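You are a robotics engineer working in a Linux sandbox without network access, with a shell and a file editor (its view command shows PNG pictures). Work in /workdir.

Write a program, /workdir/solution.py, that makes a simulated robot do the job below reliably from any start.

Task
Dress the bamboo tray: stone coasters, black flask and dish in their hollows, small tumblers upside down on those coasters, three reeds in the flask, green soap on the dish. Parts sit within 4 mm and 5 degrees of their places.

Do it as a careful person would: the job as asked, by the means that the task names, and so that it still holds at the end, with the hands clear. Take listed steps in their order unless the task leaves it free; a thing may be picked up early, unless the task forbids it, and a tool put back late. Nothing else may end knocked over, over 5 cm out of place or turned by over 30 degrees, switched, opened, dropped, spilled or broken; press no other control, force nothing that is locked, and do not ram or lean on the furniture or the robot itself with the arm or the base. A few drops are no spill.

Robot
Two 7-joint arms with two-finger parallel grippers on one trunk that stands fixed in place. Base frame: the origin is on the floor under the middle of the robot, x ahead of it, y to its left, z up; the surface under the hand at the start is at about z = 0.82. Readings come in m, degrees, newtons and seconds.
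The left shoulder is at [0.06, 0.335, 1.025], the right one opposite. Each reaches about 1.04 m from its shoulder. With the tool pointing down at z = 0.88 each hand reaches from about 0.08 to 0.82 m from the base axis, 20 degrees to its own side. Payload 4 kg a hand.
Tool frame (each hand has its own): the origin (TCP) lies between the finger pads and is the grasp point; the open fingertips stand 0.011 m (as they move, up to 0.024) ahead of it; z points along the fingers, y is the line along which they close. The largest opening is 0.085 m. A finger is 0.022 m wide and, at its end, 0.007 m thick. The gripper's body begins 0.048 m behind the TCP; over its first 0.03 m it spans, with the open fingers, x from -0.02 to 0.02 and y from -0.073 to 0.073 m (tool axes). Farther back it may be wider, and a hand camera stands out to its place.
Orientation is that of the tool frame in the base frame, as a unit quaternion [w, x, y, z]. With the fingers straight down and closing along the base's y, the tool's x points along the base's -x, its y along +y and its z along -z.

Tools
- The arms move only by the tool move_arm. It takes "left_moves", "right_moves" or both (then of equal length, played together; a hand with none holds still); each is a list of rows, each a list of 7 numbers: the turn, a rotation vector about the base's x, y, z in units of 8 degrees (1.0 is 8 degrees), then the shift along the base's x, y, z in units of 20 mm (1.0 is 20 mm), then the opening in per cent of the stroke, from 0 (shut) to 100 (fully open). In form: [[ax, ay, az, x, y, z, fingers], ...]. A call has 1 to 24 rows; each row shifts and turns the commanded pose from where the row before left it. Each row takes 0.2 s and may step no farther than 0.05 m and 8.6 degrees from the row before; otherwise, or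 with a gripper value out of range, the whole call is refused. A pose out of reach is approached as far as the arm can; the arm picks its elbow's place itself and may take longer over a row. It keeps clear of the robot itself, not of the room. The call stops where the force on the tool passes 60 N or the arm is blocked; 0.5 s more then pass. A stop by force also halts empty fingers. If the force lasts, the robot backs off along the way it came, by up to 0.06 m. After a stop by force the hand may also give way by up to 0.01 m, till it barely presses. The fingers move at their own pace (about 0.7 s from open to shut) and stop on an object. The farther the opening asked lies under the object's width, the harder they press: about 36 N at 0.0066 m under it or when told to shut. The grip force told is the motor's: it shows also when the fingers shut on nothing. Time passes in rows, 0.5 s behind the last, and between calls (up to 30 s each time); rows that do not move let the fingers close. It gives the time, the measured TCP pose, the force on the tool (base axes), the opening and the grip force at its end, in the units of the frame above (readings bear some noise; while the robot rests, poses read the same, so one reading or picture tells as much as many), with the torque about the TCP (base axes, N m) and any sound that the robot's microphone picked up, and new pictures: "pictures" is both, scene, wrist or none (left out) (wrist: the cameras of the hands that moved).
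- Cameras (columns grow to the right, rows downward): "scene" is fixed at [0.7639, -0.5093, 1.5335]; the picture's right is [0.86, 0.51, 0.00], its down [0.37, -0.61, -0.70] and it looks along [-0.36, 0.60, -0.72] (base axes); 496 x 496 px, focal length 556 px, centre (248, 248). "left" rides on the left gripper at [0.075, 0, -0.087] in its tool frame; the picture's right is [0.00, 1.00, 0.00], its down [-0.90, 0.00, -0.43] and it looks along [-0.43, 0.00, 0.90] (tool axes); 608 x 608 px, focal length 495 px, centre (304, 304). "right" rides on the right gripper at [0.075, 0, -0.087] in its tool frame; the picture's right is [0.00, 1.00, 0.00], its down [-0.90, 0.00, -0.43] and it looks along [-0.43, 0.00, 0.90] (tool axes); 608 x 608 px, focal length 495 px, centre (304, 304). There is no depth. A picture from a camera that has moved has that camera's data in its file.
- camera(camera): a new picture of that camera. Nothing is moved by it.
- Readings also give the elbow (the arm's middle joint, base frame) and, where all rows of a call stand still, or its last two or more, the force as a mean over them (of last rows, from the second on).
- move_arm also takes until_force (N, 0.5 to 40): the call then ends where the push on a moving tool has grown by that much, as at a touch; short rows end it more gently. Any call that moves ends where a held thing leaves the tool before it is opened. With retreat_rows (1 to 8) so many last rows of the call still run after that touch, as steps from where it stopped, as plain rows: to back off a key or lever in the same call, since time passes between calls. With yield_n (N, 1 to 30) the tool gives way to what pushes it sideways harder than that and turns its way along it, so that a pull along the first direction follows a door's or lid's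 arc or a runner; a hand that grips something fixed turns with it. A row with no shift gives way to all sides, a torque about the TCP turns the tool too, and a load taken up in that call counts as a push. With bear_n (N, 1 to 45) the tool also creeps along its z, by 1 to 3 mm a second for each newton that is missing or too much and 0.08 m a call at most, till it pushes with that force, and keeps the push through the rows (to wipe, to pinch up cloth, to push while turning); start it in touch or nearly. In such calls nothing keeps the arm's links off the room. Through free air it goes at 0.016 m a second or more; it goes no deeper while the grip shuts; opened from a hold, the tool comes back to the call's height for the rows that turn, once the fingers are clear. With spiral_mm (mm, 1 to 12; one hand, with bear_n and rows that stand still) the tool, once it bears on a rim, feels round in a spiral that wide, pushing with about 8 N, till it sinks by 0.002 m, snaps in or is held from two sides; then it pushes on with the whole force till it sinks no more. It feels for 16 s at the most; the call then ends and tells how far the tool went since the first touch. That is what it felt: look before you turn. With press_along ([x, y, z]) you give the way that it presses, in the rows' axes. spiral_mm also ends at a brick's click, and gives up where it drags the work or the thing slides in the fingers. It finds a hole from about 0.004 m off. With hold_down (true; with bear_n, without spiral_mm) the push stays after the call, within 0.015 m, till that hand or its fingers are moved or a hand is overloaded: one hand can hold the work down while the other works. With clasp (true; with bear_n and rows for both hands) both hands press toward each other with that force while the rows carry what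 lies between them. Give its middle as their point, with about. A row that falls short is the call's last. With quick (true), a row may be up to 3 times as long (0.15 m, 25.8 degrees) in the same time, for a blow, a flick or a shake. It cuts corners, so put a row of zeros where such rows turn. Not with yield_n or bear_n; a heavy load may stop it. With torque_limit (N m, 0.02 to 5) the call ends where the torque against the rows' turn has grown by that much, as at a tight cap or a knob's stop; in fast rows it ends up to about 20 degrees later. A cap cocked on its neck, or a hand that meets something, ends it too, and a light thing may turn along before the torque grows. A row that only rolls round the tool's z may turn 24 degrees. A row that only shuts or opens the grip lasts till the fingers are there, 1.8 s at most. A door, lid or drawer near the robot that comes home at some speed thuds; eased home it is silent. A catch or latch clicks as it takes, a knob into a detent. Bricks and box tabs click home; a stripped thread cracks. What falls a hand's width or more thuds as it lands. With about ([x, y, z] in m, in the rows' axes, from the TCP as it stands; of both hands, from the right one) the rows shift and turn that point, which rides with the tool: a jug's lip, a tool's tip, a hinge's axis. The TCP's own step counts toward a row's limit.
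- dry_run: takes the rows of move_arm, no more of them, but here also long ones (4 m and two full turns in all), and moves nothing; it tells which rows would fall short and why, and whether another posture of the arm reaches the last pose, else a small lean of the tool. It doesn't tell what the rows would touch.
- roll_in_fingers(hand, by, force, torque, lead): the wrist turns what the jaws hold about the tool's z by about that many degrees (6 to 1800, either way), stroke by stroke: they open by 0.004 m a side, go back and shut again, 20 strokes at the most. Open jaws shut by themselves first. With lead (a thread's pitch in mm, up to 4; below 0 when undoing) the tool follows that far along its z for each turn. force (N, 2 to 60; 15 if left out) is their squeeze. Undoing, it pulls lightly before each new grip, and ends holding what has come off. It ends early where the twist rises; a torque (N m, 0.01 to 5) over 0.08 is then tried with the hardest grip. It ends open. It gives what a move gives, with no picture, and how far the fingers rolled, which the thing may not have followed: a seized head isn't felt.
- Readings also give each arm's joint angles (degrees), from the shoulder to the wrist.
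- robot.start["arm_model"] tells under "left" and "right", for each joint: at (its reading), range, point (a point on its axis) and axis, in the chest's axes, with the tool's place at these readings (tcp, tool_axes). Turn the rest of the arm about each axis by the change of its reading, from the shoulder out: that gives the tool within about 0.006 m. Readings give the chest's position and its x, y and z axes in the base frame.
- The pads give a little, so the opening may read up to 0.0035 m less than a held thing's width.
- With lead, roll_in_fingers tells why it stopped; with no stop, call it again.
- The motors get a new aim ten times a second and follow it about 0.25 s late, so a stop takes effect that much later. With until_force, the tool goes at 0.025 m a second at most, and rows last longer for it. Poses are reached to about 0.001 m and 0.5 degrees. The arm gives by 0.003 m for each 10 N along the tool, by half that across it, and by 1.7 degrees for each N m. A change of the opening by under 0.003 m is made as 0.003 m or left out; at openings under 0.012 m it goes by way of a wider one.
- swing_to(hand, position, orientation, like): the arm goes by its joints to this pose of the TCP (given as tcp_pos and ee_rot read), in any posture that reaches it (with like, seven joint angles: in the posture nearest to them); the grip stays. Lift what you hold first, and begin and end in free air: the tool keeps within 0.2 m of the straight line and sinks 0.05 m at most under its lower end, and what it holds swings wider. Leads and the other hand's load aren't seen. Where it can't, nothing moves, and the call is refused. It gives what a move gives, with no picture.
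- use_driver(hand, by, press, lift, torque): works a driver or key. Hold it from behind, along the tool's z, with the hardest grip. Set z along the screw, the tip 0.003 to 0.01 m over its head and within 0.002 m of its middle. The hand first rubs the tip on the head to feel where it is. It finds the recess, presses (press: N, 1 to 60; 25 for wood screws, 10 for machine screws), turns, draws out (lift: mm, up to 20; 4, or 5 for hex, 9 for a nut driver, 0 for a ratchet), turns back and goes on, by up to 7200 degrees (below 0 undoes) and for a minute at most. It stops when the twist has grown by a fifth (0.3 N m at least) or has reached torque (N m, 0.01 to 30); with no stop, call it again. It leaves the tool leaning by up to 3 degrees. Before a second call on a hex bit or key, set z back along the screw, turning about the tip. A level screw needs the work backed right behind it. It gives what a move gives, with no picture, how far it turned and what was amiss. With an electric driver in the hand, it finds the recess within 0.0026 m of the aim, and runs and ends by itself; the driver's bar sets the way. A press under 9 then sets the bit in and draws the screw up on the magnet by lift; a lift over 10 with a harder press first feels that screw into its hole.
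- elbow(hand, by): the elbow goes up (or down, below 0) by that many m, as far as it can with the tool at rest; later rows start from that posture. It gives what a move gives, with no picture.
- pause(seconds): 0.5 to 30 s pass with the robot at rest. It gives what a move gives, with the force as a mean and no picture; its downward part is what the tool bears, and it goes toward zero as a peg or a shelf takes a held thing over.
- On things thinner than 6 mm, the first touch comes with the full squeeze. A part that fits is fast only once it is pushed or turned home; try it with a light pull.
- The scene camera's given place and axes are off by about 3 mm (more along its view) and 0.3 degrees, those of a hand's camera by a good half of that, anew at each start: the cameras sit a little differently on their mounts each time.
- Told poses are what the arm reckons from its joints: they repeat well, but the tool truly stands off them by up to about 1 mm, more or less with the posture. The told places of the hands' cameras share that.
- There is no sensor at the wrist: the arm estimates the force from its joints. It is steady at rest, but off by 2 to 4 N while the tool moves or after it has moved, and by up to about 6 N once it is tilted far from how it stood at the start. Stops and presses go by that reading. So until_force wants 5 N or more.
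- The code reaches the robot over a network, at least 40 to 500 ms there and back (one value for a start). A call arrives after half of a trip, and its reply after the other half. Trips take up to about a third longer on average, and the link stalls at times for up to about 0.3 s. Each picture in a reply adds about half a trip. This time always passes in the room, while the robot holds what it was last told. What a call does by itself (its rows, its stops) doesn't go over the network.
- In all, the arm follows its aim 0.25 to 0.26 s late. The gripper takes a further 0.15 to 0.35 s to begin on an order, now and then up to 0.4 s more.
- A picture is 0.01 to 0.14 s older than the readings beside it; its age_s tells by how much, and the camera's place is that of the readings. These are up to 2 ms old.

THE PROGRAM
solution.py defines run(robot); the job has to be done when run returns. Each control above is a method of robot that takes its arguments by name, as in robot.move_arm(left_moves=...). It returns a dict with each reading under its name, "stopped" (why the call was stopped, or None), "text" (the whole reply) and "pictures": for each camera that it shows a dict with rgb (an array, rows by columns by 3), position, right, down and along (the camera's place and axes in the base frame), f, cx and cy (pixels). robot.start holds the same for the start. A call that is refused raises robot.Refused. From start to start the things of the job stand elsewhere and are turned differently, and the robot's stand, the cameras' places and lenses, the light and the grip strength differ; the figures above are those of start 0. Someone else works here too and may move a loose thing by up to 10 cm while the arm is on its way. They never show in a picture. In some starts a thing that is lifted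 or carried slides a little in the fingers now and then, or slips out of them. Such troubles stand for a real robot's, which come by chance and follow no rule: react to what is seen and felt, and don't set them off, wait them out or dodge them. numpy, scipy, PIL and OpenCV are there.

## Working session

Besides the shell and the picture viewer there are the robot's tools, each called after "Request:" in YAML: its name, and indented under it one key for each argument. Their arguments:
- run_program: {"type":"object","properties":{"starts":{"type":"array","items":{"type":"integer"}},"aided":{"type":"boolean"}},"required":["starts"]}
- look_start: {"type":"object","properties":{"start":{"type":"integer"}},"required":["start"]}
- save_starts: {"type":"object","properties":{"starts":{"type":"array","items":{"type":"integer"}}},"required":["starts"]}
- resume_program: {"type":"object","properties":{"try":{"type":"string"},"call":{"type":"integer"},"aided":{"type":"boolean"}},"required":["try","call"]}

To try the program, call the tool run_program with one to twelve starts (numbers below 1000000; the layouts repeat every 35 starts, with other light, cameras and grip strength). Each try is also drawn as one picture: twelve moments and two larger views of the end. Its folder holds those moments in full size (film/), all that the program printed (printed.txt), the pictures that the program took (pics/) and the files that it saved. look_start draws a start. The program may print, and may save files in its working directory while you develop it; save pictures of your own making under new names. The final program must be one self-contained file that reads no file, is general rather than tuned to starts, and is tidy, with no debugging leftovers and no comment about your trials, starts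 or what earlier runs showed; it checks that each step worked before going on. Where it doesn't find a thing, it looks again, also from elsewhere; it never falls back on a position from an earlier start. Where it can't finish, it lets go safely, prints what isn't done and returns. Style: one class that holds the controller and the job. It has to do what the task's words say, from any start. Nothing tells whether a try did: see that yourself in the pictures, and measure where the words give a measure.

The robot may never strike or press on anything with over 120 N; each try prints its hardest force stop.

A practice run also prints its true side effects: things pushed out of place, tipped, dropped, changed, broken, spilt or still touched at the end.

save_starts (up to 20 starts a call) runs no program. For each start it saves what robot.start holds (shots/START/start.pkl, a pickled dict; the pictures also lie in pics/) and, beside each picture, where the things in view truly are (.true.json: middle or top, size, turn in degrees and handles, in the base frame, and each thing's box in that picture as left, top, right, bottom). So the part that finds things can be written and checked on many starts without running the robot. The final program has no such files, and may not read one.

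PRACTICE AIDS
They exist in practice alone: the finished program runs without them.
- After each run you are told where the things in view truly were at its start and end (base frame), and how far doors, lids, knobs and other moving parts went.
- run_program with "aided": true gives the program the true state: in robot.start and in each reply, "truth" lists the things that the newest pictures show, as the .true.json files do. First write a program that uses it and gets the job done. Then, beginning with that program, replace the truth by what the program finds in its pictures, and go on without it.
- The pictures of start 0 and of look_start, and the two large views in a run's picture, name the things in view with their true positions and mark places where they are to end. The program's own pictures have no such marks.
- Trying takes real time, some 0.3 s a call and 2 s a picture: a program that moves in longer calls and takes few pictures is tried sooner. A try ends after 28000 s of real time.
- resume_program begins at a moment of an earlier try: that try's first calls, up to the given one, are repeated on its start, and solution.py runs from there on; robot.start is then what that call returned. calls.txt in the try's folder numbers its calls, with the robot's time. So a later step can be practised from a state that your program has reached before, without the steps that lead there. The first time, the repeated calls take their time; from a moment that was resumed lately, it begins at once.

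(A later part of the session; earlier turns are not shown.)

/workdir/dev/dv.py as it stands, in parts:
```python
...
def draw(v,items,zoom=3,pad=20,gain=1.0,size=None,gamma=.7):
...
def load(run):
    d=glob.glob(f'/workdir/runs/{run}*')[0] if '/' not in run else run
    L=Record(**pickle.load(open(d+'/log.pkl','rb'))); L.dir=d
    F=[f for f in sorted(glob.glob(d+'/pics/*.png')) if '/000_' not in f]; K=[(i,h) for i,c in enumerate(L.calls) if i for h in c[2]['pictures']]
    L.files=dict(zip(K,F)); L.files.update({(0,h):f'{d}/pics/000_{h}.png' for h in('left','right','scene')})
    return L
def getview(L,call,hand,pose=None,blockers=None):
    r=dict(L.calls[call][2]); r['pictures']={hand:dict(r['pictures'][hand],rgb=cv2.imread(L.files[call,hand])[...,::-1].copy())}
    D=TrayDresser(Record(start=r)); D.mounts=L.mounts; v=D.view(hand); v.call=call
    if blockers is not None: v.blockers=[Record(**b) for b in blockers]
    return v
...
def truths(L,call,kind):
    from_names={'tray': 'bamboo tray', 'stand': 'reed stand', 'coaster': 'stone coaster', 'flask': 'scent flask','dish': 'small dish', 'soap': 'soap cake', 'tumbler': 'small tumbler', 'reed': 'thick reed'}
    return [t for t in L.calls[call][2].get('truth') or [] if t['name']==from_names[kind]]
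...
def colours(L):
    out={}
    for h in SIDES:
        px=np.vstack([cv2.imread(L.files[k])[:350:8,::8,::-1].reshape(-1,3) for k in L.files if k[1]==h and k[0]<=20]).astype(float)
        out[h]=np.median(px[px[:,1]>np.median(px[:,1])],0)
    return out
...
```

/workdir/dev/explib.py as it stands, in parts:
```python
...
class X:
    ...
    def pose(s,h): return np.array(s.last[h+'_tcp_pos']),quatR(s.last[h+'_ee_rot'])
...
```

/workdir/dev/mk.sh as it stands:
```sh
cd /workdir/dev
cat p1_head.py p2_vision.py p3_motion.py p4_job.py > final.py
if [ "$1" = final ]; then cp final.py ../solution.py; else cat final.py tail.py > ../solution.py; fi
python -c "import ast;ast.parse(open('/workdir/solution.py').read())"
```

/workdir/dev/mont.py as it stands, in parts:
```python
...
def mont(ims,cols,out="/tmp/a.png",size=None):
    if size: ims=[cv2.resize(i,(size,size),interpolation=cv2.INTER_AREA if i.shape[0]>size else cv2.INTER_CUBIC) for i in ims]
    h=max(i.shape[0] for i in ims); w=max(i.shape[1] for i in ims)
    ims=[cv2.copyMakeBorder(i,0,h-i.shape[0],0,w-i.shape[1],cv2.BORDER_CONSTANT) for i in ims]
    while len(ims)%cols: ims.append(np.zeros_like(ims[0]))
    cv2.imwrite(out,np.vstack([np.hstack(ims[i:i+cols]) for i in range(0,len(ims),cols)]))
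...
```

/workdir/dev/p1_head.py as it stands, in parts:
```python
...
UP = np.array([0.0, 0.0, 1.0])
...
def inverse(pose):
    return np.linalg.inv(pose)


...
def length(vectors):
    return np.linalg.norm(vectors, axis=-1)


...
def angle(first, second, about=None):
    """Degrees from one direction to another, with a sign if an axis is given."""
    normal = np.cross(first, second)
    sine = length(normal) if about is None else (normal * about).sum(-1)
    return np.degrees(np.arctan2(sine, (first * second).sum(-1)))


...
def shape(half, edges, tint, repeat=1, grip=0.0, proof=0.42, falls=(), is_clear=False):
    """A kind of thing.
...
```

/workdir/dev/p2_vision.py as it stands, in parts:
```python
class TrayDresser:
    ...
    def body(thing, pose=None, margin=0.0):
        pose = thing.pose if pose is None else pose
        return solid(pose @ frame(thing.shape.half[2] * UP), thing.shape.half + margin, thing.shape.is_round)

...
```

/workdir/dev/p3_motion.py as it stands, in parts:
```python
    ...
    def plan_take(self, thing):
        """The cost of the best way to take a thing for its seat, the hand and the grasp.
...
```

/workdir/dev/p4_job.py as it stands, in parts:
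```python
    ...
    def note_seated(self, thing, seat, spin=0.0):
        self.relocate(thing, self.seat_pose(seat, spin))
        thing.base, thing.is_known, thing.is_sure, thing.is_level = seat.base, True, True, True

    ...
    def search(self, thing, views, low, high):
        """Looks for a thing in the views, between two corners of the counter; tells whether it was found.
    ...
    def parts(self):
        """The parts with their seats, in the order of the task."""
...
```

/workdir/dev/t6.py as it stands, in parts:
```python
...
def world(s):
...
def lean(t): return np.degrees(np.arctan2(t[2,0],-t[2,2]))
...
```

```bash
cd /workdir/dev && cat tail.py; cat ed.py; cat bang.sh; cat replay.py
```

```text
# ================================================================ development logging
import pickle, time, traceback
NAMES = {'tray': 'bamboo tray', 'stand': 'reed stand', 'coaster': 'stone coaster', 'flask': 'scent flask',
         'dish': 'small dish', 'soap': 'soap cake', 'tumbler': 'small tumbler', 'reed': 'thick reed'}
np.set_printoptions(precision=1, suppress=True, linewidth=220)


class Spy:
    def __init__(self, robot, say):
        self.robot, self.start, self.Refused, self.calls, self.say = robot, robot.start, robot.Refused, [], say
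        self.keep('start', {}, robot.start)

    def keep(self, name, args, reply):
        slim = dict(reply)
        slim['pictures'] = {c: {k: v for k, v in p.items() if k != 'rgb'} for c, p in (reply.get('pictures') or {}).items()}
        self.calls.append((name, args, slim))

    def __getattr__(self, name):
        def call(**args):
            reply = getattr(self.robot, name)(**args)
            self.keep(name, args, reply)
            if 'left the tool' in (reply.get('stopped') or ''):
                self.say('!! SLIP', [reply[h + '_tcp_pos'] for h in SIDES if h + '_moves' in args])
            elif reply.get('stopped') and 'changed by as much' in reply['stopped']:
                pass
            elif reply.get('stopped'):
                self.say('!! STOP', reply['stopped'][:110], [reply[h + '_force'] for h in SIDES if h + '_moves' in args])
            for line in reply['text'].split('\n'):
                if any(w in line.lower() for w in ('sound', 'thud', 'short', 'heard')) and 'stopped' not in line:
                    self.say('!! TEXT', line[:200])
            return reply
        return call


class Logged(TrayDresser):
    fits, quiet = [], False

    def say(self, *a):
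        print('%3d %5.1f' % (len(self.robot.calls) - 1, self.readings['time']), *a, file=self.out, flush=True)

    def truth(self, thing, pose):
        c = self.body(thing, pose).pose[:3, 3]
        T = [t for t in self.readings.get('truth') or [] if t['name'] == NAMES[thing.kind] and 'centre' in t]
        if not T:
            return ''
        t = min(T, key=lambda t: length(c - t['centre']))
        return 'E%s T%s' % ((c - t['centre']) * 1000, t.get('tilt'))

    def logfit(self, thing, views, spread, anchor, guess, pose, support):
        start = thing.pose if guess is None else guess
        if guess is None and (thing.kind != 'tray' or support < .55 or length((pose - start)[:3, 3]) > .003):
            A = frame(start[:3, 3]) if anchor is None else anchor
            d = twist_between(np.eye(4), inverse(A) @ pose @ inverse(start) @ A)
            self.say('   fit', thing.kind + '*' * bool(self.holder(thing)), '%.2f' % support, d[:3] * 1000, np.degrees(d[3:]),
                     'tilt %.1f' % angle(pose[:3, 2], UP), self.truth(thing, pose))
        self.fits.append(dict(kind=thing.kind, name=thing.number, views=[(v.call, v.hand, v.pose, v.blockers) for v in views], spread=spread, anchor=anchor,
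                              start=start, pose=pose.copy(), support=support, guess=guess is not None, held=self.holder(thing), call=len(self.robot.calls) - 1,
                              others=[vars(self.body(o)) for o in self.known() if o is not thing]))

    def fit(self, thing, views, spread, anchor=None, guess=None):
        pose, support = super().fit(thing, views, spread, anchor, guess)
        if not self.quiet:
            self.logfit(thing, views, spread, anchor, guess, pose, support)
        return pose, support

    def fit_leaning(self, thing, views, spread, anchor, leans):
        self.quiet = True
        pose, support = super().fit_leaning(thing, views, spread, anchor, leans)
        self.quiet = False
        self.logfit(thing, views, spread, anchor, None, pose, support)
        return pose, support

    def confirm(self, thing, views):
        ok = super().confirm(thing, views)
        if not ok:
            self.say('!! confirm failed', thing.kind, 'views', len(views), 'tint', bool(views) and self.has_tint(thing, thing.pose, views))
        elif thing.is_handled and thing.base is thing.seat.base:
            m = self.misfit(thing)
            self.say('!!' if m > .85 else '  ', 'misfit', thing.kind, '%.2f' % m)
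        return ok

    def view(self, hand):
        v = super().view(hand)
        v.call = len(self.robot.calls) - 1
        return v

    def move(self, hand, *poses, **o):
        ok = super().move(hand, *poses, **o)
        miss = twist_between(poses[-1], self.tools[hand])
        q = np.array(self.readings[hand + '_joint angles'])
        if 'until_force' in o:
            self.say('   feel', ok, miss[:3] * 1000, 'F', self.readings[hand + '_force'])
        elif not ok and not (length(miss[:2]) < .003 and -.009 < miss[2] < 0):
            self.say('!! move', hand, ok, 'miss', miss[:3] * 1000, np.degrees(miss[3:]), 'q', q, 'model', self.posture(hand, poses[-1])[:7])
        return ok

    def set_fingers(self, hand, opening):
        super().set_fingers(hand, opening)
        r = self.readings
        self.say('   fingers', hand, '%.1f ->' % (opening * 1000), r[hand + '_gripper_width'], r[hand + '_finger_force'], r[hand + '_force'])

    def plan_take(self, thing):
        cost, hand, g = result = super().plan_take(thing)
        if self.holder(thing):
            pass
        elif hand:
            t = thing.pose @ inverse(g.pose)
            self.say('!!' * int(cost > DETOUR) + 'plan', thing.kind, hand, 'cost %.1f' % cost, 'w %.0f' % (g.width * 1000), 'at', thing.pose[:3, 3] * 1000,
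                     'az %.0f lean %.0f' % (np.degrees(np.arctan2(t[1, 0], t[0, 0])), np.degrees(np.arctan2(t[2, 0], -t[2, 2]))))
        else:
            self.say('!! no plan', thing.kind)
        return result


def traced(name):
    def method(self, *a, **k):
        def short(x):
            if isinstance(x, Record):
                return getattr(x, 'kind', None) or getattr(getattr(x, 'thing', None), 'kind', '')
            return x if isinstance(x, (str, bool, type(None))) else ''
        if name not in ('route', 'search'):
            self.say('!! ' * (name in ('find', 'set_aside', 'inspect')) + name, *[short(x) for x in a])
        result = getattr(TrayDresser, name)(self, *a, **k)
        if name == 'search':
            self.say('!! ' * (len(self.robot.calls) > 22 or not result) + 'search', a[0].kind, result, a[0].pose[:3, 3] * 1000, 'tilt %.0f' % angle(a[0].pose[:3, 2], UP), self.truth(a[0], a[0].pose))
        elif result is None and name == 'route' or result is False:
            self.say('!!', name, '->', result)
        elif name == 'put' and a[0] in self.grips:
            self.say('!! put ended holding')
        return result
    setattr(Logged, name, method)


for _name in ('route', 'search', 'pick', 'put', 'pass_over', 'find', 'inspect', 'set_aside', 'review'):
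    traced(_name)


def run(robot):
    d = Logged(Spy(robot, lambda *a: d.say(*a)))
    d.out, d.fits = open('dev.log', 'w'), []
    try:
        d.work()
        d.say('END')
    except Exception:
        d.say(traceback.format_exc())
        print(traceback.format_exc()[-300:])
    pickle.dump(dict(calls=d.robot.calls, fits=[{k: ([(c, h, p, [vars(b) for b in B]) for c, h, p, B in v] if k == 'views' else v)
                                                 for k, v in f.items()} for f in d.fits], mounts=d.mounts), open('log.pkl', 'wb'))
def sub(f,a,b):
    s=open('/workdir/dev/'+f).read(); assert s.count(a)==1,(f,s.count(a),a); open('/workdir/dev/'+f,'w').write(s.replace(a,b))
def between(f,a,b,new):
    s=open('/workdir/dev/'+f).read(); assert s.count(a)==1,(f,a); i=s.index(a); j=s.index(b,i+1); open('/workdir/dev/'+f,'w').write(s[:i]+new+s[j:])
H,V,M,J='p1_head.py','p2_vision.py','p3_motion.py','p4_job.py'
# usage: bang.sh 011 [maxlines]
for d in /workdir/runs/$1*; do echo "== $(basename $d) $(tail -1 $d/dev.log | cut -c1-60)"; grep -n '!!\|Error\|line ' $d/dev.log | cut -c1-${3:-150} | head -${2:-25}; done
import sys,pickle,glob,cv2,numpy as np
from types import SimpleNamespace
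class Stop(BaseException): pass
class Fake:
    Refused=type('Refused',(Exception,),{})
    def __init__(s,run,until=10**9):
        import dv
        s.L=dv.load(run); s.i=0; s.until=until; s.start=s.reply(0)
    def reply(s,i):
        r=dict(s.L.calls[i][2]); r['pictures']={h:dict(p,rgb=cv2.imread(s.L.files[i,h])[...,::-1].copy()) for h,p in r['pictures'].items()}; return r
    def __getattr__(s,name):
        def call(**a):
            s.i+=1
            if s.i>=min(len(s.L.calls),s.until+1): raise Stop()
            assert s.L.calls[s.i][0]==name,(s.i,name)
            return s.reply(s.i)
        return call
def replay(run,until=10**9,src=None,quiet=True):
    F=Fake(run,until); G={'__name__':'sol'}
    import os
    exec(open(src or (F.L.dir+'/solution.py' if os.path.exists(F.L.dir+'/solution.py') else '/workdir/solution.py')).read(),G)
    d=G['Logged'](G['Spy'](F,lambda *a:d.say(*a))); d.out=open('/dev/null','w') if quiet else sys.stdout; d.fits=[]
    try: d.work()
    except Stop: pass
    except Exception as e: print('raised',repr(e))
    return d,SimpleNamespace(**G)
```

```bash
cd /workdir/dev && cat dv.py; cat t6.py; cat t7.py; ls ../runs | tail -20
```

```text
import sys,time,pickle,json,glob
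import numpy as np
from mont import mont
from fit0 import truth_of,tpose
exec(''.join(open('/workdir/dev/'+f).read() for f in('p1_head.py','p2_vision.py','p3_motion.py','p4_job.py')))
np.set_printoptions(precision=2,suppress=True,linewidth=200)
class Thing(Record):
    __eq__=object.__eq__; __hash__=object.__hash__
def draw(v,items,zoom=3,pad=20,gain=1.0,size=None,gamma=.7):
    D=TrayDresser; S=[]
    for e,p,cl in items:
        a,b=D.outline(e,p,v.pose[:3,3],cl); a,b=D.project(v,a)[0],D.project(v,b)[0]
        S+=[np.linspace(x,y,max(1,int(length(x-y)/4)),endpoint=False) for x,y in zip(a,b)]
    UV=np.vstack(S); lo=np.clip(UV.min(0)-pad,0,560).astype(int); hi=np.clip(UV.max(0)+pad,40,607).astype(int)
    im=v.image[lo[1]:hi[1],lo[0]:hi[0]]
    if size: zoom=size/max(im.shape[:2])
    im=255*(np.clip(im*gain,0,255)/255)**gamma
    im=cv2.resize(im.astype(np.uint8),None,fx=zoom,fy=zoom,interpolation=cv2.INTER_CUBIC)
    for u in UV:
        q=((u-lo+.5)*zoom).astype(int); cv2.circle(im,(int(q[0]),int(q[1])),1 if zoom>3 else 0,(0,255,255),-1)
    return np.ascontiguousarray(im[...,::-1])

def load(run):
    d=glob.glob(f'/workdir/runs/{run}*')[0] if '/' not in run else run
    L=Record(**pickle.load(open(d+'/log.pkl','rb'))); L.dir=d
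    F=[f for f in sorted(glob.glob(d+'/pics/*.png')) if '/000_' not in f]; K=[(i,h) for i,c in enumerate(L.calls) if i for h in c[2]['pictures']]
    L.files=dict(zip(K,F)); L.files.update({(0,h):f'{d}/pics/000_{h}.png' for h in('left','right','scene')})
    return L
def getview(L,call,hand,pose=None,blockers=None):
    r=dict(L.calls[call][2]); r['pictures']={hand:dict(r['pictures'][hand],rgb=cv2.imread(L.files[call,hand])[...,::-1].copy())}
    D=TrayDresser(Record(start=r)); D.mounts=L.mounts; v=D.view(hand); v.call=call
    if blockers is not None: v.blockers=[Record(**b) for b in blockers]
    return v
def fitviews(L,f): return [getview(L,*a) for a in f['views']]
def showfits(L,pred,size=480,cols=4,which='pose',**kw):
    ims=[]
    for f in L.fits:
        if pred(f):
            v=getview(L,*f['views'][-1]); S=SHAPES[f['kind']]
            im=draw(v,[(S.edges,f[which],S.is_clear)],size=size,**kw)
            cv2.putText(im,'%d %s %.2f'%(f['call'],f['kind'],f['support']),(3,14),0,.5,(0,0,255),1); ims.append(im)
    return ims
def truths(L,call,kind):
    from_names={'tray': 'bamboo tray', 'stand': 'reed stand', 'coaster': 'stone coaster', 'flask': 'scent flask','dish': 'small dish', 'soap': 'soap cake', 'tumbler': 'small tumbler', 'reed': 'thick reed'}
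    return [t for t in L.calls[call][2].get('truth') or [] if t['name']==from_names[kind]]
def plane(v,pose,z,w,h,res,gain=1.,gamma=.6,grid=True,ax=(0,1)):
    a=(np.arange(int(w/res))+.5)*res-w/2; b=(np.arange(int(h/res))+.5)*res-h/2
    X=np.zeros((len(b),len(a),3))+z; X[...,ax[0]]+=a[None]; X[...,ax[1]]-=b[:,None]
    uv=TrayDresser.project(v,X@pose[:3,:3].T+pose[:3,3])[0].astype(np.float32); im=cv2.remap(v.image,uv,None,cv2.INTER_CUBIC)
    im=np.ascontiguousarray((255*(np.clip(im*gain,0,255)/255)**gamma).astype(np.uint8)[...,::-1])
    if grid:
        for x in np.arange(-200,200,1):
            for y in np.arange(-200,200,1):
                if abs(x)<w*500 and abs(y)<h*500 and (x%5==0 or y%5==0):
                    cv2.circle(im,(int((x/1000+w/2)/res),int((y/1000+h/2)/res)),1 if x%5==0 and y%5==0 else 0,(0,0,255) if x==0 or y==0 else (0,255,0),-1)
    return im
def colours(L):
    out={}
    for h in SIDES:
        px=np.vstack([cv2.imread(L.files[k])[:350:8,::8,::-1].reshape(-1,3) for k in L.files if k[1]==h and k[0]<=20]).astype(float)
        out[h]=np.median(px[px[:,1]>np.median(px[:,1])],0)
    return out
def surveyviews(L):
    V=[getview(L,*k) for k in sorted(L.files) if k[0]<=20 and k[1]!='scene']
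    D=TrayDresser(Record(start=L.calls[0][2])); D.mounts=L.mounts; D.counter_colours=colours(L); return D,V
# offline planning over all layouts with true poses
from dv import *
N={'tray':'bamboo tray','stand':'reed stand','coaster':'stone coaster','flask':'scent flask','dish':'small dish','soap':'soap cake','tumbler':'small tumbler'}
def world(s):
    st=pickle.load(open(f'/workdir/shots/{s}/start.pkl','rb')); D=TrayDresser(Record(start=st)); T=truth_of(s)
    for k,n in N.items():
        for t in T.get(n,[]):
            th=D.add(k); th.pose=tpose(t); th.is_known=th.is_sure=True
    tray,stand=D.things[:2]; D.spots=[t.pose[:2,3] for t in D.things[2:]]
    for x in STAND_HOLES: D.add('reed',D.seat_on(stand,frame((x,0,0)),STAND_DEPTH))
    x,y=tray.pose[:2,3]
    D.unseen_zones=[solid(frame((x+0.5+b,y,COUNTER)),(0.5,2,h)) for b,h in((0.06,0.08),(0.125,0.2),(0.2,1))]
    return D
def lean(t): return np.degrees(np.arctan2(t[2,0],-t[2,2]))
if __name__=='__main__':
  for s in map(int,sys.argv[1:]):
    D=world(s); out=[]; t0=time.time()
    if len(D.things)<12: print(s,'truth incomplete',len(D.things)); continue
    for th in D.parts():
        c,h,g=D.plan_take(th); k=th.kind
        if h is None: out.append(k[0]+':NONE')
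        else:
            if D.is_wrong_way_up(th): g=D.plan_pass(h,g)[2]
            out.append('%s:%s%.1f/%d%s'%(k[0],h[0].upper(),c,round(lean(D.seat_pose(th.seat)@inverse(g.pose))),'*'*int(g.cost>0.1)))
        D.note_seated(th,th.seat)
    print(s,'%.2f'%D.things[0].pose[0,3],' '.join(out),'%.0fs'%(time.time()-t0),flush=True)
# survey test on logged runs
from dv import *
N={'tray':'bamboo tray','stand':'reed stand','coaster':'stone coaster','flask':'scent flask','dish':'small dish','soap':'soap cake','tumbler':'small tumbler'}
for run in sys.argv[1:]:
    L=load(run); D,V=surveyviews(L); T=truth_of(int(L.dir.split('start')[1])%35); out=[]; t0=time.time()
    for k in ("tray", "stand", "coaster", "coaster", "flask", "dish", "soap", "tumbler", "tumbler"):
        t=D.add(k); R=[]; tr=D.try_out
        def spy(*a): r=TrayDresser.try_out(D,*a); R.append(r[0] if r else None); return r
        D.try_out=spy; ok=D.search(t,V,*WORKSPACE)
        def err(p): return min([length((tpose(x)-p)[:2,3])*1000 for x in T.get(N[k],[])]or[-1])
        out.append('%s%s:%s'%(k[0],'' if ok else '!!',','.join('%d=%.2f%s'%(i,r[0],'(%.0f)'%err(r[1]) if err(r[1])>3 else '') for i,r in enumerate(R) if r)))
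    print(run,' '.join(out),'%.0fs'%(time.time()-t0),flush=True)
005_start0
006_start1
006_start12
006_start19
006_start2
006_start22
006_start24
006_start31
006_start34
006_start4
006_start7
007_start1
008_start0
009_start0
010_start0
010_start1
011_start0
011_start1
011_start2
011_start4
```

```bash
cd /workdir/dev && sh mk.sh && (python t6.py 0 1 2 3 5 6 9 10 11 13 14 15 16 17 18 > /tmp/t6a.txt 2>&1 & python t6.py 19 20 21 22 24 25 26 27 28 29 30 31 32 33 34 > /tmp/t6b.txt 2>&1; wait); cat /tmp/t6a.txt /tmp/t6b.txt
```

```text
0 0.63 c:L0.1/18 c:R0.1/18 f:R0.0/18 d:R2.9/10 t:L0.5/25 t:R0.2/10 r:L0.1/18 r:L0.6/32 r:R0.5/30 s:L0.3/25 5s
1 0.77 c:L5.5/18 c:R1.3/25 f:L2.6/40* d:R10.0/50* t:R0.3/25 t:L0.7/32 r:R1.2/25 r:L3.7/56 r:R1.3/27 s:R0.3/25 3s
2 0.80 c:R1.0/32 c:L2.1/40 f:R1.1/25 d:R2.9/32* t:L0.3/25 t:L0.6/25 r:L2.4/50 r:R2.3/19 r:L3.5/44 s:L0.4/32 3s
3 0.63 c:R0.0/18 c:L0.1/18 f:R0.2/10 d:R3.3/10 t:L0.2/18 t:L0.2/18 r:R0.2/18 r:R0.9/12 r:R0.3/20 s:R0.3/25 6s
5 0.64 c:L0.3/10 c:R0.1/18 f:R0.2/18 d:R4.3/18* t:L0.2/18 t:R0.2/18 r:R0.3/18 r:R0.8/12 r:R0.4/20 s:R0.5/18 5s
6 0.69 c:R0.1/18 c:L0.1/18 f:L0.0/18 d:L2.8/25* t:L0.2/18 t:R0.2/18 r:L0.2/25 r:R1.3/18 r:L0.9/20 s:L0.3/25 4s
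9 0.74 c:L0.0/18 c:L0.1/18 f:R0.4/18 d:R4.4/18 t:R0.2/18 t:R0.4/25 r:R0.5/25 r:R2.4/18 r:R1.0/28 s:R0.2/25 3s
10 0.69 c:L0.0/18 c:L0.3/25 f:R0.2/18 d:R3.0/18 t:L0.2/18 t:L0.2/18 r:R0.2/18 r:R1.2/18 r:R0.7/23 s:R0.5/25 4s
11 0.67 c:L0.0/18 c:R0.1/25 f:L0.0/18 d:R2.9/18 t:R0.2/18 t:R0.2/18 r:L0.1/25 r:L0.7/32 r:R0.7/28 s:R0.4/25 5s
13 0.68 c:L0.0/18 c:L0.1/18 f:R0.0/18 d:R3.3/18 t:R0.2/18 t:L0.2/18 r:R0.2/18 r:R1.3/18 r:R0.7/31 s:R0.4/25 5s
14 0.64 c:R0.3/10 c:R0.2/18 f:R0.0/18 d:R3.3/10 t:R0.2/18 t:L0.2/18 r:R0.2/18 r:R0.7/12 r:R0.4/20 s:R0.7/18 6s
15 0.69 c:L0.2/18 c:R0.1/18 f:R0.0/18 d:R2.9/10 t:L0.6/25 t:R0.2/18 r:R0.3/25 r:R1.5/18 r:R0.7/30 s:R0.4/18 4s
16 0.78 c:L2.7/18 c:R0.5/32 f:R4.3/25* d:R4.4/10* t:R0.5/25 t:L0.6/32 r:R1.0/25 r:L3.8/56 r:R1.4/28 s:R0.4/25 2s
17 0.68 c:L0.2/18 c:L0.1/18 f:R0.0/18 d:R2.5/18 t:R0.2/18 t:R0.2/18 r:L0.1/25 r:L1.0/32 r:R0.7/28 s:R0.4/18 4s
18 0.69 c:L0.0/18 c:R0.6/18 f:R0.2/18 d:R3.9/10* t:R0.2/18 t:L0.2/18 r:R0.2/18 r:R1.2/19 r:R0.8/25 s:R0.3/25 4s
19 0.67 c:L0.4/10 c:L0.0/18 f:L0.4/18 d:R3.2/10 t:R0.3/10 t:R0.2/18 r:L0.1/25 r:L0.8/32 r:R0.7/30 s:R2.7/25 5s
20 0.79 c:L0.2/18 c:L0.1/25 f:L0.3/25 d:R3.6/18* t:R0.3/18 t:R0.9/25 r:L2.5/50 r:L2.5/31 r:L3.5/50 s:R0.3/25 3s
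21 0.73 c:L0.0/18 c:R0.5/18 f:R0.4/18 d:R3.7/18 t:R0.3/25 t:L0.4/25 r:R0.4/25 r:R1.7/19 r:R1.0/28 s:R0.1/25 3s
22 0.74 c:R0.0/18 c:L0.8/32 f:L0.6/18 d:L0.8/25 t:L0.2/18 t:L0.6/25 r:L0.9/25 r:R1.6/19 r:L1.0/25 s:L0.2/25 3s
24 0.69 c:L0.0/18 c:L0.2/18 f:R0.3/10 d:R2.4/18* t:R0.2/18 t:R0.2/18 r:R0.2/18 r:R1.2/18 r:R0.9/27 s:R0.2/25 4s
25 0.69 c:L0.3/10 c:L0.0/18 f:R0.0/18 d:R2.9/10 t:L0.3/25 t:L0.2/18 r:R0.1/18 r:R1.2/18 r:R0.7/25 s:R0.5/18 4s
26 0.69 c:L0.0/18 c:L0.0/18 f:L0.1/25 d:R4.6/18* t:R0.2/18 t:R0.2/18 r:R0.3/25 r:L1.3/31 r:R0.9/30 s:R0.4/25 5s
27 0.73 c:L0.7/10 c:L0.2/18 f:L0.5/18 d:R4.6/32 t:R0.4/18 t:R0.3/18 r:L0.4/25 r:L1.2/31 r:R1.5/30 s:R0.2/25 3s
28 0.79 c:L0.1/25 c:L0.4/32 f:R0.2/25 d:R4.6/10* t:R0.4/25 t:L0.7/32 r:R1.5/25 r:R4.1/44 r:R1.5/28 s:R0.3/25 2s
29 0.68 c:L0.0/18 c:R0.1/18 f:R0.3/25 d:R3.1/10 t:L0.4/25 t:R0.2/18 r:R0.2/18 r:R1.3/18 r:R0.7/31 s:R0.2/25 4s
30 0.73 c:L0.0/18 c:L0.3/25 f:R0.3/18 d:R4.3/18 t:L0.4/25 t:L0.4/25 r:R0.4/25 r:R1.6/19 r:R1.0/30 s:R0.2/25 3s
31 0.69 c:L0.0/18 c:R0.1/18 f:R0.0/18 d:R3.1/10 t:R0.2/18 t:R0.4/25 r:R0.1/18 r:R1.2/18 r:R0.7/25 s:R0.5/18 4s
32 0.77 c:L0.1/25 c:L0.4/25 f:R4.9/25* d:R5.3/40 t:R0.4/25 t:L0.6/32 r:R0.9/25 r:L3.7/56 r:R1.2/30 s:R0.1/25 3s
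33 0.79 c:L0.1/25 c:R0.4/32 f:L1.7/40 d:R5.1/10* t:L1.1/32 t:L0.7/32 r:R1.4/25 r:L3.7/56 r:R1.5/25 s:R0.2/25 2s
34 0.72 c:R0.3/10 c:R1.1/32 f:R0.1/18 d:L1.7/32* t:L0.7/10 t:L0.2/18 r:R0.4/25 r:R1.4/12 r:R1.4/25 s:L0.2/25 4s
```

```bash
cd /workdir/dev && cat > x.py <<'E'
from dv import *
from t6 import world, lean
L=load('011_start0'); print(len(L.calls),[k for k in L.files if k[0]>100])
print([ (t['centre'],t.get('tilt')) for t in truths(L,106,'tumbler')])
D=world(0); D.mounts=L.mounts; D.counter_colours=colours(L); P=D.parts()
for th in P[:4]: D.note_seated(th,th.seat)
V=[getview(L,*k) for k in L.files if k[0] in(106,108)]
T=[t for t in P if t.kind=='tumbler']; th=min(T,key=lambda t:length(t.pose[:2,3]-(0.571,0.402))); print(th.pose[:3,3]); th.is_handled=True
tr=D.try_out
def spy(*a):
    r=tr(*a)
    for x in r: print('  cand %.2f'%x[0],D.body(th,x[1]).pose[:3,3]*1000,'tilt %.0f'%angle(x[1][:3,2],UP),x[2])
    return r
D.try_out=spy; t0=time.time()
print(D.search(th,V,th.pose[:2,3]-.2,th.pose[:2,3]+.2),time.time()-t0)
print(D.body(th).pose[:3,3],th.pose[:3,2])
c,h,g=D.plan_take(th); print(c,h,g and (g.width,g.cost,lean(th.pose@inverse(g.pose))))
mont([draw(v,[(th.shape.edges,th.pose,True)],size=420,pad=40) for v in V],cols=2)
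E
python x.py
```

```text
109 [(106, 'left'), (108, 'left')]
[([0.571, 0.402, 0.847], 88), ([0.394, 0.046, 0.859], 0)]
[0.56 0.3  0.82]
  cand 0.49 [572.08 405.32 847.8 ] tilt 92 True
  cand 0.28 [607.62 137.82 871.27] tilt 4 False
  cand 0.35 [617.45 217.43 861.2 ] tilt 103 False
  cand 0.33 [605.03 199.38 861.8 ] tilt 92 True
  cand 0.30 [604.96 199.35 861.83] tilt 91 False
  cand 0.34 [642.28 198.72 861.8 ] tilt 92 True
  cand 0.35 [642.26 198.59 861.8 ] tilt 92 True
  cand 0.29 [642.76 198.51 860.82] tilt 92 False
True 11.880950212478638
[0.57 0.41 0.85] [ 0.15  0.99 -0.04]
5.5932948699681795 right (np.float64(0.0556), np.float64(0.0), np.float64(57.500000000017806))
```

View /tmp/a.png

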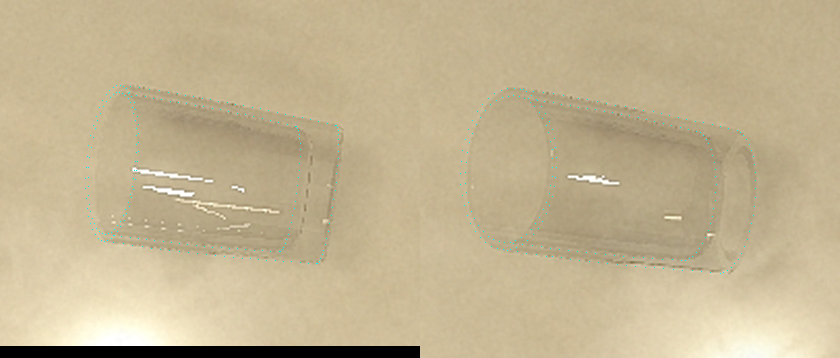

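Request:
run_program:
  starts: [0,1,4,3,5,6]
  aided: true

```text
start 0: the program ran to its end; ended at 554 s after 246 calls; force stops 0; side effects: none; picture: runs/012_start0/film.png
truly, at the start (base frame, m): bamboo tray middle [0.633, 0.066, 0.827], turned -91.0 degrees; stone coaster middle [0.436, 0.251, 0.825], turned -154.0 degrees; small tumbler middle [0.558, 0.298, 0.859], turned 80.0 degrees; stone coaster middle [0.515, 0.134, 0.825], turned -101.0 degrees; small tumbler middle [0.394, 0.046, 0.859], turned 103.0 degrees; scent flask middle [0.503, 0.023, 0.855], turned -69.0 degrees; thick reed middle [0.518, -0.083, 0.911], turned -95.0 degrees; thick reed middle [0.515, -0.115, 0.911], turned -95.0 degrees; thick reed middle [0.512, -0.147, 0.911], turned -95.0 degrees; small dish middle [0.422, -0.083, 0.827], turned -81.0 degrees; soap cake middle [0.499, -0.259, 0.828], turned 176.0 degrees; reed stand middle [0.517, -0.117, 0.837], turned -95.0 degrees; hair dryer middle [0.786, 0.345, 0.857], turned -90.0 degrees; paper coaster middle [0.755, 0.022, 0.82], turned -103.0 degrees; reed diffuser middle [0.8, 0.135, 0.862], turned -90.0 degrees; drinking glass middle [0.583, -0.492, 0.864], turned -83.0 degrees
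truly, at the end (base frame, m): bamboo tray middle [0.633, 0.066, 0.827], turned -91.0 degrees; stone coaster middle [0.634, 0.107, 0.836], turned -169.0 degrees; small tumbler middle [0.635, 0.193, 0.881], turned -7.0 degrees; stone coaster middle [0.635, 0.191, 0.836], turned -76.0 degrees; small tumbler middle [0.634, 0.107, 0.881], turned -158.0 degrees; scent flask middle [0.633, 0.023, 0.866], turned -91.0 degrees; thick reed middle [0.633, 0.023, 0.931], turned -61.0 degrees; thick reed middle [0.634, 0.043, 0.931], turned -101.0 degrees; thick reed middle [0.633, 0.002, 0.931], turned -60.0 degrees; small dish middle [0.632, -0.061, 0.838], turned -91.0 degrees; soap cake middle [0.632, -0.06, 0.851], turned -80.0 degrees; drinking glass middle [0.583, -0.492, 0.864], turned -83.0 degrees; sponge middle [0.69, 0.57, 0.836]
truly, parts that move: hair dryer switch slides from 0 (shut) to 16 (open) mm: -0 at the start, -0 to -0 on the way, -0 at the end; bamboo box drawer slides from 0 (shut) to 150 (open) mm: 0 at the start, 0 to 0 on the way, 0 at the end
The tray is dressed.

start 1: the program ran to its end; ended at 1739 s after 597 calls; force stops 0; side effects: none; picture: runs/012_start1/film.png
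truly, at the start (base frame, m): bamboo tray middle [0.774, -0.041, 0.827], turned -91.0 degrees; stone coaster middle [0.673, 0.105, 0.825], turned -90.0 degrees; small tumbler middle [0.595, 0.1, 0.859], turned 97.0 degrees; stone coaster middle [0.636, 0.011, 0.825], turned -83.0 degrees; small tumbler middle [0.61, 0.189, 0.859], turned -88.0 degrees; scent flask middle [0.66, -0.091, 0.855], turned -75.0 degrees; thick reed middle [0.666, -0.161, 0.911], turned -85.0 degrees; thick reed middle [0.669, -0.192, 0.911], turned -85.0 degrees; thick reed middle [0.671, -0.224, 0.911], turned -85.0 degrees; small dish middle [0.584, -0.171, 0.827], turned -99.0 degrees; soap cake middle [0.574, -0.274, 0.828], turned 158.0 degrees; reed stand middle [0.671, -0.194, 0.837], turned -85.0 degrees
truly, at the end (base frame, m): bamboo tray middle [0.774, -0.041, 0.827], turned -91.0 degrees; stone coaster middle [0.778, 0.085, 0.836], turned -107.0 degrees; small tumbler middle [0.778, 0.085, 0.881], turned -95.0 degrees; stone coaster middle [0.776, 0.001, 0.836], turned -129.0 degrees; small tumbler middle [0.523, 0.147, 0.846], turned -67.0 degrees; scent flask middle [0.772, -0.084, 0.866], turned -91.0 degrees; thick reed middle [0.771, -0.085, 0.931], turned -151.0 degrees; thick reed middle [0.773, -0.063, 0.931], turned -14.0 degrees; thick reed middle [0.771, -0.104, 0.931], turned -137.0 degrees; small dish middle [0.771, -0.167, 0.838], turned -92.0 degrees; soap cake middle [0.771, -0.167, 0.851], turned -98.0 degrees
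truly, parts that move: hair dryer switch slides from 0 (shut) to 16 (open) mm: -0 at the start, -0 to -0 on the way, -0 at the end
Not done: a tumbler isn't seen to be in its place.

start 4: the program ran to its end; ended at 598 s after 260 calls; force stops 0; side effects: none; picture: runs/012_start4/film.png
truly, at the start (base frame, m): bamboo tray middle [0.672, 0.05, 0.827], turned -91.0 degrees; stone coaster middle [0.562, 0.205, 0.825], turned -89.0 degrees; small tumbler middle [0.48, 0.341, 0.859], turned -157.0 degrees; stone coaster middle [0.453, 0.117, 0.825], turned -121.0 degrees; small tumbler middle [0.692, 0.345, 0.859], turned 76.0 degrees; scent flask middle [0.553, 0.06, 0.855], turned 21.0 degrees; thick reed middle [0.539, -0.031, 0.911], turned -95.0 degrees; thick reed middle [0.536, -0.062, 0.911], turned -95.0 degrees; thick reed middle [0.533, -0.094, 0.911], turned -95.0 degrees; small dish middle [0.675, -0.212, 0.827], turned -51.0 degrees; soap cake middle [0.463, 0.253, 0.828], turned 54.0 degrees; drinking glass middle [0.633, -0.492, 0.864], turned -83.0 degrees
truly, at the end (base frame, m): bamboo tray middle [0.672, 0.05, 0.827], turned -91.0 degrees; stone coaster middle [0.674, 0.177, 0.836], turned -121.0 degrees; small tumbler middle [0.673, 0.093, 0.881], turned -99.0 degrees; stone coaster middle [0.673, 0.092, 0.836], turned -91.0 degrees; small tumbler middle [0.675, 0.177, 0.881], turned -33.0 degrees; scent flask middle [0.672, 0.008, 0.866], turned 89.0 degrees; thick reed middle [0.671, 0.009, 0.931], turned -45.0 degrees; thick reed middle [0.672, -0.012, 0.931], turned -106.0 degrees; thick reed middle [0.671, 0.028, 0.931], turned -166.0 degrees; small dish middle [0.671, -0.076, 0.838], turned 89.0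 degrees; soap cake middle [0.671, -0.075, 0.851], turned 8.0 degrees; drinking glass middle [0.633, -0.492, 0.864], turned -83.0 degrees
truly, parts that move: hair dryer switch slides from 0 (shut) to 16 (open) mm: -0 at the start, -0 to -0 on the way, -0 at the end; bamboo box drawer slides from 0 (shut) to 150 (open) mm: 0 at the start, 0 to 0 on the way, 0 at the end
The tray is dressed.

start 3: the program ran to its end; ended at 613 s after 251 calls; force stops 0; side effects: none; picture: runs/012_start3/film.png
truly, at the start (base frame, m): bamboo tray middle [0.629, -0.051, 0.827], turned -90.0 degrees; stone coaster middle [0.586, 0.178, 0.825], turned -175.0 degrees; small tumbler middle [0.509, 0.26, 0.859], turned 8.0 degrees; stone coaster middle [0.484, 0.002, 0.825], turned -95.0 degrees; small tumbler middle [0.378, -0.123, 0.859], turned -136.0 degrees; scent flask middle [0.47, -0.098, 0.855], turned 125.0 degrees; thick reed middle [0.524, -0.179, 0.911], turned -88.0 degrees; thick reed middle [0.525, -0.211, 0.911], turned -88.0 degrees; thick reed middle [0.526, -0.243, 0.911], turned -88.0 degrees; small dish middle [0.501, -0.357, 0.827], turned -91.0 degrees; soap cake middle [0.454, 0.081, 0.828], turned 55.0 degrees; reed stand middle [0.527, -0.213, 0.837], turned -88.0 degrees; hair dryer middle [0.786, 0.245, 0.857], turned -90.0 degrees; spent reed middle [0.8, 0.048, 0.917], turned -90.0 degrees
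truly, at the end (base frame, m): bamboo tray middle [0.629, -0.051, 0.827], turned -90.0 degrees; stone coaster middle [0.629, 0.075, 0.836], turned 155.0 degrees; small tumbler middle [0.63, 0.075, 0.881], turned 7.0 degrees; stone coaster middle [0.63, -0.009, 0.836], turned -66.0 degrees; small tumbler middle [0.63, -0.008, 0.881], turned 136.0 degrees; scent flask middle [0.629, -0.093, 0.866], turned 90.0 degrees; thick reed middle [0.63, -0.093, 0.931], turned -119.0 degrees; thick reed middle [0.629, -0.072, 0.931], turned -104.0 degrees; thick reed middle [0.629, -0.113, 0.931], turned -45.0 degrees; small dish middle [0.63, -0.178, 0.838], turned 90.0 degrees; soap cake middle [0.631, -0.177, 0.851], turned 11.0 degrees; drinking glass middle [0.583, -0.592, 0.864], turned -83.0 degrees
truly, parts that move: hair dryer switch slides from 0 (shut) to 16 (open) mm: -0 at the start, -0 to -0 on the way, -0 at the end; bamboo box drawer slides from 0 (shut) to 150 (open) mm: 0 at the start, 0 to 0 on the way, 0 at the end
The tray is dressed.

start 5: the program ran to its end; ended at 1605 s after 730 calls; force stops 0; side effects: none; picture: runs/012_start5/film.png
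truly, at the start (base frame, m): bamboo tray middle [0.635, -0.108, 0.827], turned -90.0 degrees; stone coaster middle [0.555, 0.173, 0.825], turned -159.0 degrees; small tumbler middle [0.429, 0.146, 0.859], turned 8.0 degrees; stone coaster middle [0.515, -0.039, 0.825], turned -84.0 degrees; small tumbler middle [0.417, -0.042, 0.859], turned -77.0 degrees; scent flask middle [0.628, -0.377, 0.855], turned -162.0 degrees; thick reed middle [0.519, -0.259, 0.911], turned -92.0 degrees; thick reed middle [0.518, -0.291, 0.911], turned -92.0 degrees; thick reed middle [0.517, -0.323, 0.911], turned -92.0 degrees; small dish middle [0.433, -0.267, 0.827], turned -85.0 degrees; soap cake middle [0.479, -0.178, 0.828], turned 93.0 degrees; reed stand middle [0.52, -0.293, 0.837], turned -92.0 degrees; hair dryer middle [0.786, 0.195, 0.857], turned -90.0 degrees; spent reed middle [0.8, -0.002, 0.917], turned -90.0 degrees; hair dryer switch middle [0.807, 0.148, 0.869], slid to -0.0 (shut 0.0, open 0.016); reed diffuser middle [0.8, -0.015, 0.862], turned -90.0 degrees
truly, at the end (base frame, m): bamboo tray middle [0.635, -0.108, 0.827], turned -90.0 degrees; stone coaster middle [0.636, -0.066, 0.836], turned -173.0 degrees; small tumbler middle [0.636, -0.066, 0.881], turned 55.0 degrees; stone coaster middle [0.636, 0.018, 0.836], turned -128.0 degrees; small tumbler middle [0.636, 0.019, 0.881], turned 75.0 degrees; scent flask middle [0.635, -0.15, 0.866], turned -90.0 degrees; thick reed middle [0.564, -0.271, 0.823], turned 21.0 degrees; thick reed middle [0.635, -0.17, 0.931], turned -150.0 degrees; thick reed middle [0.537, 0.522, 0.823], turned 112.0 degrees; small dish middle [0.635, -0.235, 0.838], turned 90.0 degrees; soap cake middle [0.636, -0.235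, 0.851], turned 168.0 degrees; drinking glass middle [0.583, -0.642, 0.864], turned -83.0 degrees; cleaning cloth middle [0.497, 0.848, 0.823], its own corners [[0.387, 0.963, 0.823], [0.381, 0.745, 0.823], [0.601, 0.738, 0.823], [0.607, 0.956, 0.823]], 100% lying open
truly, parts that move: hair dryer switch slides from 0 (shut) to 16 (open) mm: -0 at the start, -0 to -0 on the way, -0 at the end; bamboo box drawer slides from 0 (shut) to 150 (open) mm: 0 at the start, 0 to 0 on the way, 0 at the end
Not done: a reed isn't seen to be in its place; a reed isn't seen to be in its place.

start 6: the program ran to its end; ended at 551 s after 246 calls; force stops 0; side effects: none; picture: runs/012_start6/film.png
truly, at the start (base frame, m): bamboo tray middle [0.689, 0.037, 0.827], turned 88.0 degrees; stone coaster middle [0.653, 0.34, 0.825], turned -5.0 degrees; small tumbler middle [0.462, 0.238, 0.859], turned 163.0 degrees; stone coaster middle [0.561, 0.176, 0.825], turned 136.0 degrees; small tumbler middle [0.448, 0.137, 0.859], turned -112.0 degrees; scent flask middle [0.58, 0.039, 0.855], turned -112.0 degrees; thick reed middle [0.575, -0.093, 0.911], turned -90.0 degrees; thick reed middle [0.576, -0.125, 0.911], turned -90.0 degrees; thick reed middle [0.576, -0.157, 0.911], turned -90.0 degrees; small dish middle [0.494, -0.106, 0.827], turned -7.0 degrees; soap cake middle [0.475, 0.006, 0.828], turned 38.0 degrees; drinking glass middle [0.633, -0.492, 0.864], turned -83.0 degrees; reed stand middle [0.578, -0.127, 0.837], turned -90.0 degrees
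truly, at the end (base frame, m): bamboo tray middle [0.689, 0.037, 0.827], turned 88.0 degrees; stone coaster middle [0.687, -0.006, 0.836], turned -23.0 degrees; small tumbler middle [0.689, -0.006, 0.881], turned -134.0 degrees; stone coaster middle [0.685, -0.088, 0.836], turned 28.0 degrees; small tumbler middle [0.685, -0.088, 0.881], turned -175.0 degrees; scent flask middle [0.691, 0.078, 0.866], turned -92.0 degrees; thick reed middle [0.691, 0.079, 0.931], turned -62.0 degrees; thick reed middle [0.691, 0.058, 0.931], turned -151.0 degrees; thick reed middle [0.692, 0.099, 0.931], turned -121.0 degrees; small dish middle [0.695, 0.163, 0.838], turned -92.0 degrees; soap cake middle [0.696, 0.163, 0.851], turned 5.0 degrees; drinking glass middle [0.633, -0.492, 0.864], turned -83.0 degrees
truly, parts that move: hair dryer switch slides from 0 (shut) to 16 (open) mm: -0 at the start, -0 to -0 on the way, -0 at the end; bamboo box drawer slides from 0 (shut) to 150 (open) mm: 0 at the start, 0 to 0 on the way, 0 at the end
The tray is dressed.
```

```bash
cd /workdir/dev && sh bang.sh 012 22 140
```

```text
== 012_start0 246 554.0 END
119:174 386.8 !! confirm failed reed views 1 tint False
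120:174 386.8 !! inspect reed
== 012_start1 597 1738.8 END
27: 44 133.3 !! confirm failed coaster views 1 tint True
28: 45 135.0 !! pick -> False
29: 45 135.0 !! inspect coaster
31: 47 138.9 !! confirm failed coaster views 1 tint True
32: 47 138.9 !! find coaster
33: 51 145.0 !! search coaster True [593.9 -50.1 820. ] tilt 0 E[ 0.9 -0.1  0.5] T0
34: 51 145.0 !! inspect coaster
77:108 267.6 !! route -> None
78:108 267.6 !! pick -> False
81:108 267.6 !! route -> None
82:108 267.6 !! pick -> False
85:108 267.6 !! route -> None
86:108 267.6 !! pick -> False
89:108 267.6 !! route -> None
90:108 267.6 !! pick -> False
93:108 267.6 !! route -> None
94:108 267.6 !! pick -> False
97:108 267.6 !! route -> None
98:108 267.6 !! pick -> False
101:108 267.6 !! route -> None
102:108 267.6 !! pick -> False
105:108 267.6 !! route -> None
== 012_start3 251 612.5 END
== 012_start4 260 598.3 END
== 012_start5 730 1604.9 END
68:103 257.1 !! SLIP [[0.4164, -0.0393, 0.9586]]
69:103 258.6 !! move left False miss [ -0.5   0.4 -38.5] [ 0.1 -0.   0.2] q [  6.8  31.2 -49.8  97.   21.3  46.4  14.3] model [-40.2  20.7  
70:103 258.6 !! pick -> False
71:103 258.6 !! find tumbler
73:107 265.5 !! confirm failed tumbler views 2 tint True
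74:107 265.5 !! search tumbler True [416.7 -44.9 820. ] tilt 0 E[-1.3  0.1 -0. ] T0
75:107 265.5 !! inspect tumbler
101:142 355.5 !! confirm failed tumbler views 1 tint True
102:143 357.2 !! pick -> False
103:143 357.2 !! inspect tumbler
105:145 361.4 !! confirm failed tumbler views 1 tint True
106:145 361.4 !! find tumbler
107:149 368.5 !! search tumbler True [465.2  87.4 820. ] tilt 0 E[-0.8  2.4  0. ] T0
108:149 368.5 !! inspect tumbler
144:204 492.3 !! put ended holding
151:216 511.6 !! put ended holding
158:228 530.5 !! put ended holding
165:237 545.9 !! put ended holding
172:249 564.9 !! put ended holding
179:259 581.8 !! put ended holding
186:268 597.3 !! put ended holding
193:278 613.8 !! put ended holding
== 012_start6 246 550.8 END
```

```bash
cd /workdir/runs && sed -n 70,78p 012_start1/dev.log | cut -c1-170; echo ...; grep -v 'route -> None\|pick -> False\|  pick\| pick \|plan tumbler' 012_start1/dev.log | sed -n '72,400p' | grep '!!\|plan\|pass' | cut -c1-170 | head -40
```

```text
103 257.7    fit dish* 0.48 [-0.  -0.1 -0. ] [-0.2 -0.  -0.1] tilt 0.1 E[-0.2 -0.1 -0. ] T0
105 262.5    feel False [ 0.4 -0.3  6.5] F [-2.0, 1.2, -0.7]
106 264.6    fingers right 84.0 -> 0.084 0.0 [-1.7, 1.2, -1.5]
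108 267.6    fit dish 0.73 [ 0.6 -0.2  0.3] [ 0.  -0.  -0.1] tilt 0.0 E[ 0.1 -0.2  0.8] T0
108 267.6    misfit dish 0.25
108 267.6 plan tumbler right cost 0.3 w 56 at [595.2 100.  820. ] az 75 lean 18
108 267.6 pick right tumbler
108 267.6 !! route -> None
108 267.6 !! pick -> False
...
118 303.8 !! SLIP [[0.609, 0.1907, 0.9983]]
118 306.2 !! move left False miss [0.  0.2 0.7] [0. 0. 0.] q [-21.3  38.2 -50.8  78.   19.5  61.9  33.7] model [ -7.1  29.3  -0.   79.2 -16.1  61.2  59.2]
118 306.2 !! find tumbler
122 312.9 !! confirm failed tumbler views 2 tint True
122 312.9 !! search tumbler True [559.7 161.  849.5] tilt 92 E[ 0.8 -1.3  1.8] T89
122 312.9 !! inspect tumbler
126 331.0 !! confirm failed tumbler views 1 tint True
127 332.3 !! inspect tumbler
131 339.4 !! confirm failed tumbler views 1 tint True
132 340.7 !! inspect tumbler
136 347.9 !! confirm failed tumbler views 1 tint True
137 349.2 !! inspect tumbler
139 352.6 !! confirm failed tumbler views 1 tint True
139 352.6 !! find tumbler
143 358.7 !! confirm failed tumbler views 2 tint True
143 358.7 !! search tumbler True [557.6 162.4 849.5] tilt 92 E[-1.  -0.4  1.8] T89
143 358.7 !! inspect tumbler
145 371.1 !! inspect tray
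149 380.4 !! confirm failed tumbler views 1 tint True
150 381.7 !! inspect tumbler
152 385.2 !! confirm failed tumbler views 1 tint True
152 385.2 !! find tumbler
156 391.4 !! confirm failed tumbler views 2 tint True
156 391.4 !! search tumbler True [557.8 162.  849.5] tilt 92 E[-0.9 -0.6  1.8] T89
156 391.4 !! inspect tumbler
158 406.2 !! confirm failed tumbler views 1 tint True
167 422.5 !! TEXT left hand out of reach, approached as far as the arm can: row 12 (row 12: joint 1 at its end (1 is at the shoulder); short by 0.003 m and 0.0 degrees)
176 444.5 !! confirm failed tumbler views 8 tint True
176 444.5 !! search tumbler True [ 739.7 -159.7  834. ] tilt 0 E[ 144.7 -259.7   14. ] T0
176 444.5 !! inspect tumbler
178 478.0 !! confirm failed tumbler views 1 tint True
187 493.3 !! TEXT left hand out of reach, approached as far as the arm can: row 12 (row 12: joint 1 at its end (1 is at the shoulder); short by 0.006 m and 1.0 degrees)
187 496.6 !! move left False miss [ 3.3 -4.3  0.7] [-0.  -0.2 -1.1] q [-175.7  -30.1  -84.7   74.1  -49.5   96.7   59.6] model [45.9  8.4  0.  76.2 -8.8 77.4 26.5]
196 516.1 !! confirm failed tumbler views 8 tint True
196 516.1 !! search tumbler True [870.3 234.7 849.5] tilt 93 E[278.1  95.9 -11.2] T0
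196 516.1 !! inspect tumbler
198 547.1 !! confirm failed tumbler views 1 tint True
198 547.1 !! find -> False
198 547.1 plan reed right cost 1.2 w 6 at [ 668.6 -162.2  826. ] az 80 lean 25
220 599.4 plan reed left cost 2.9 w 6 at [ 671.  -193.9  826. ] az -70 lean 50
```

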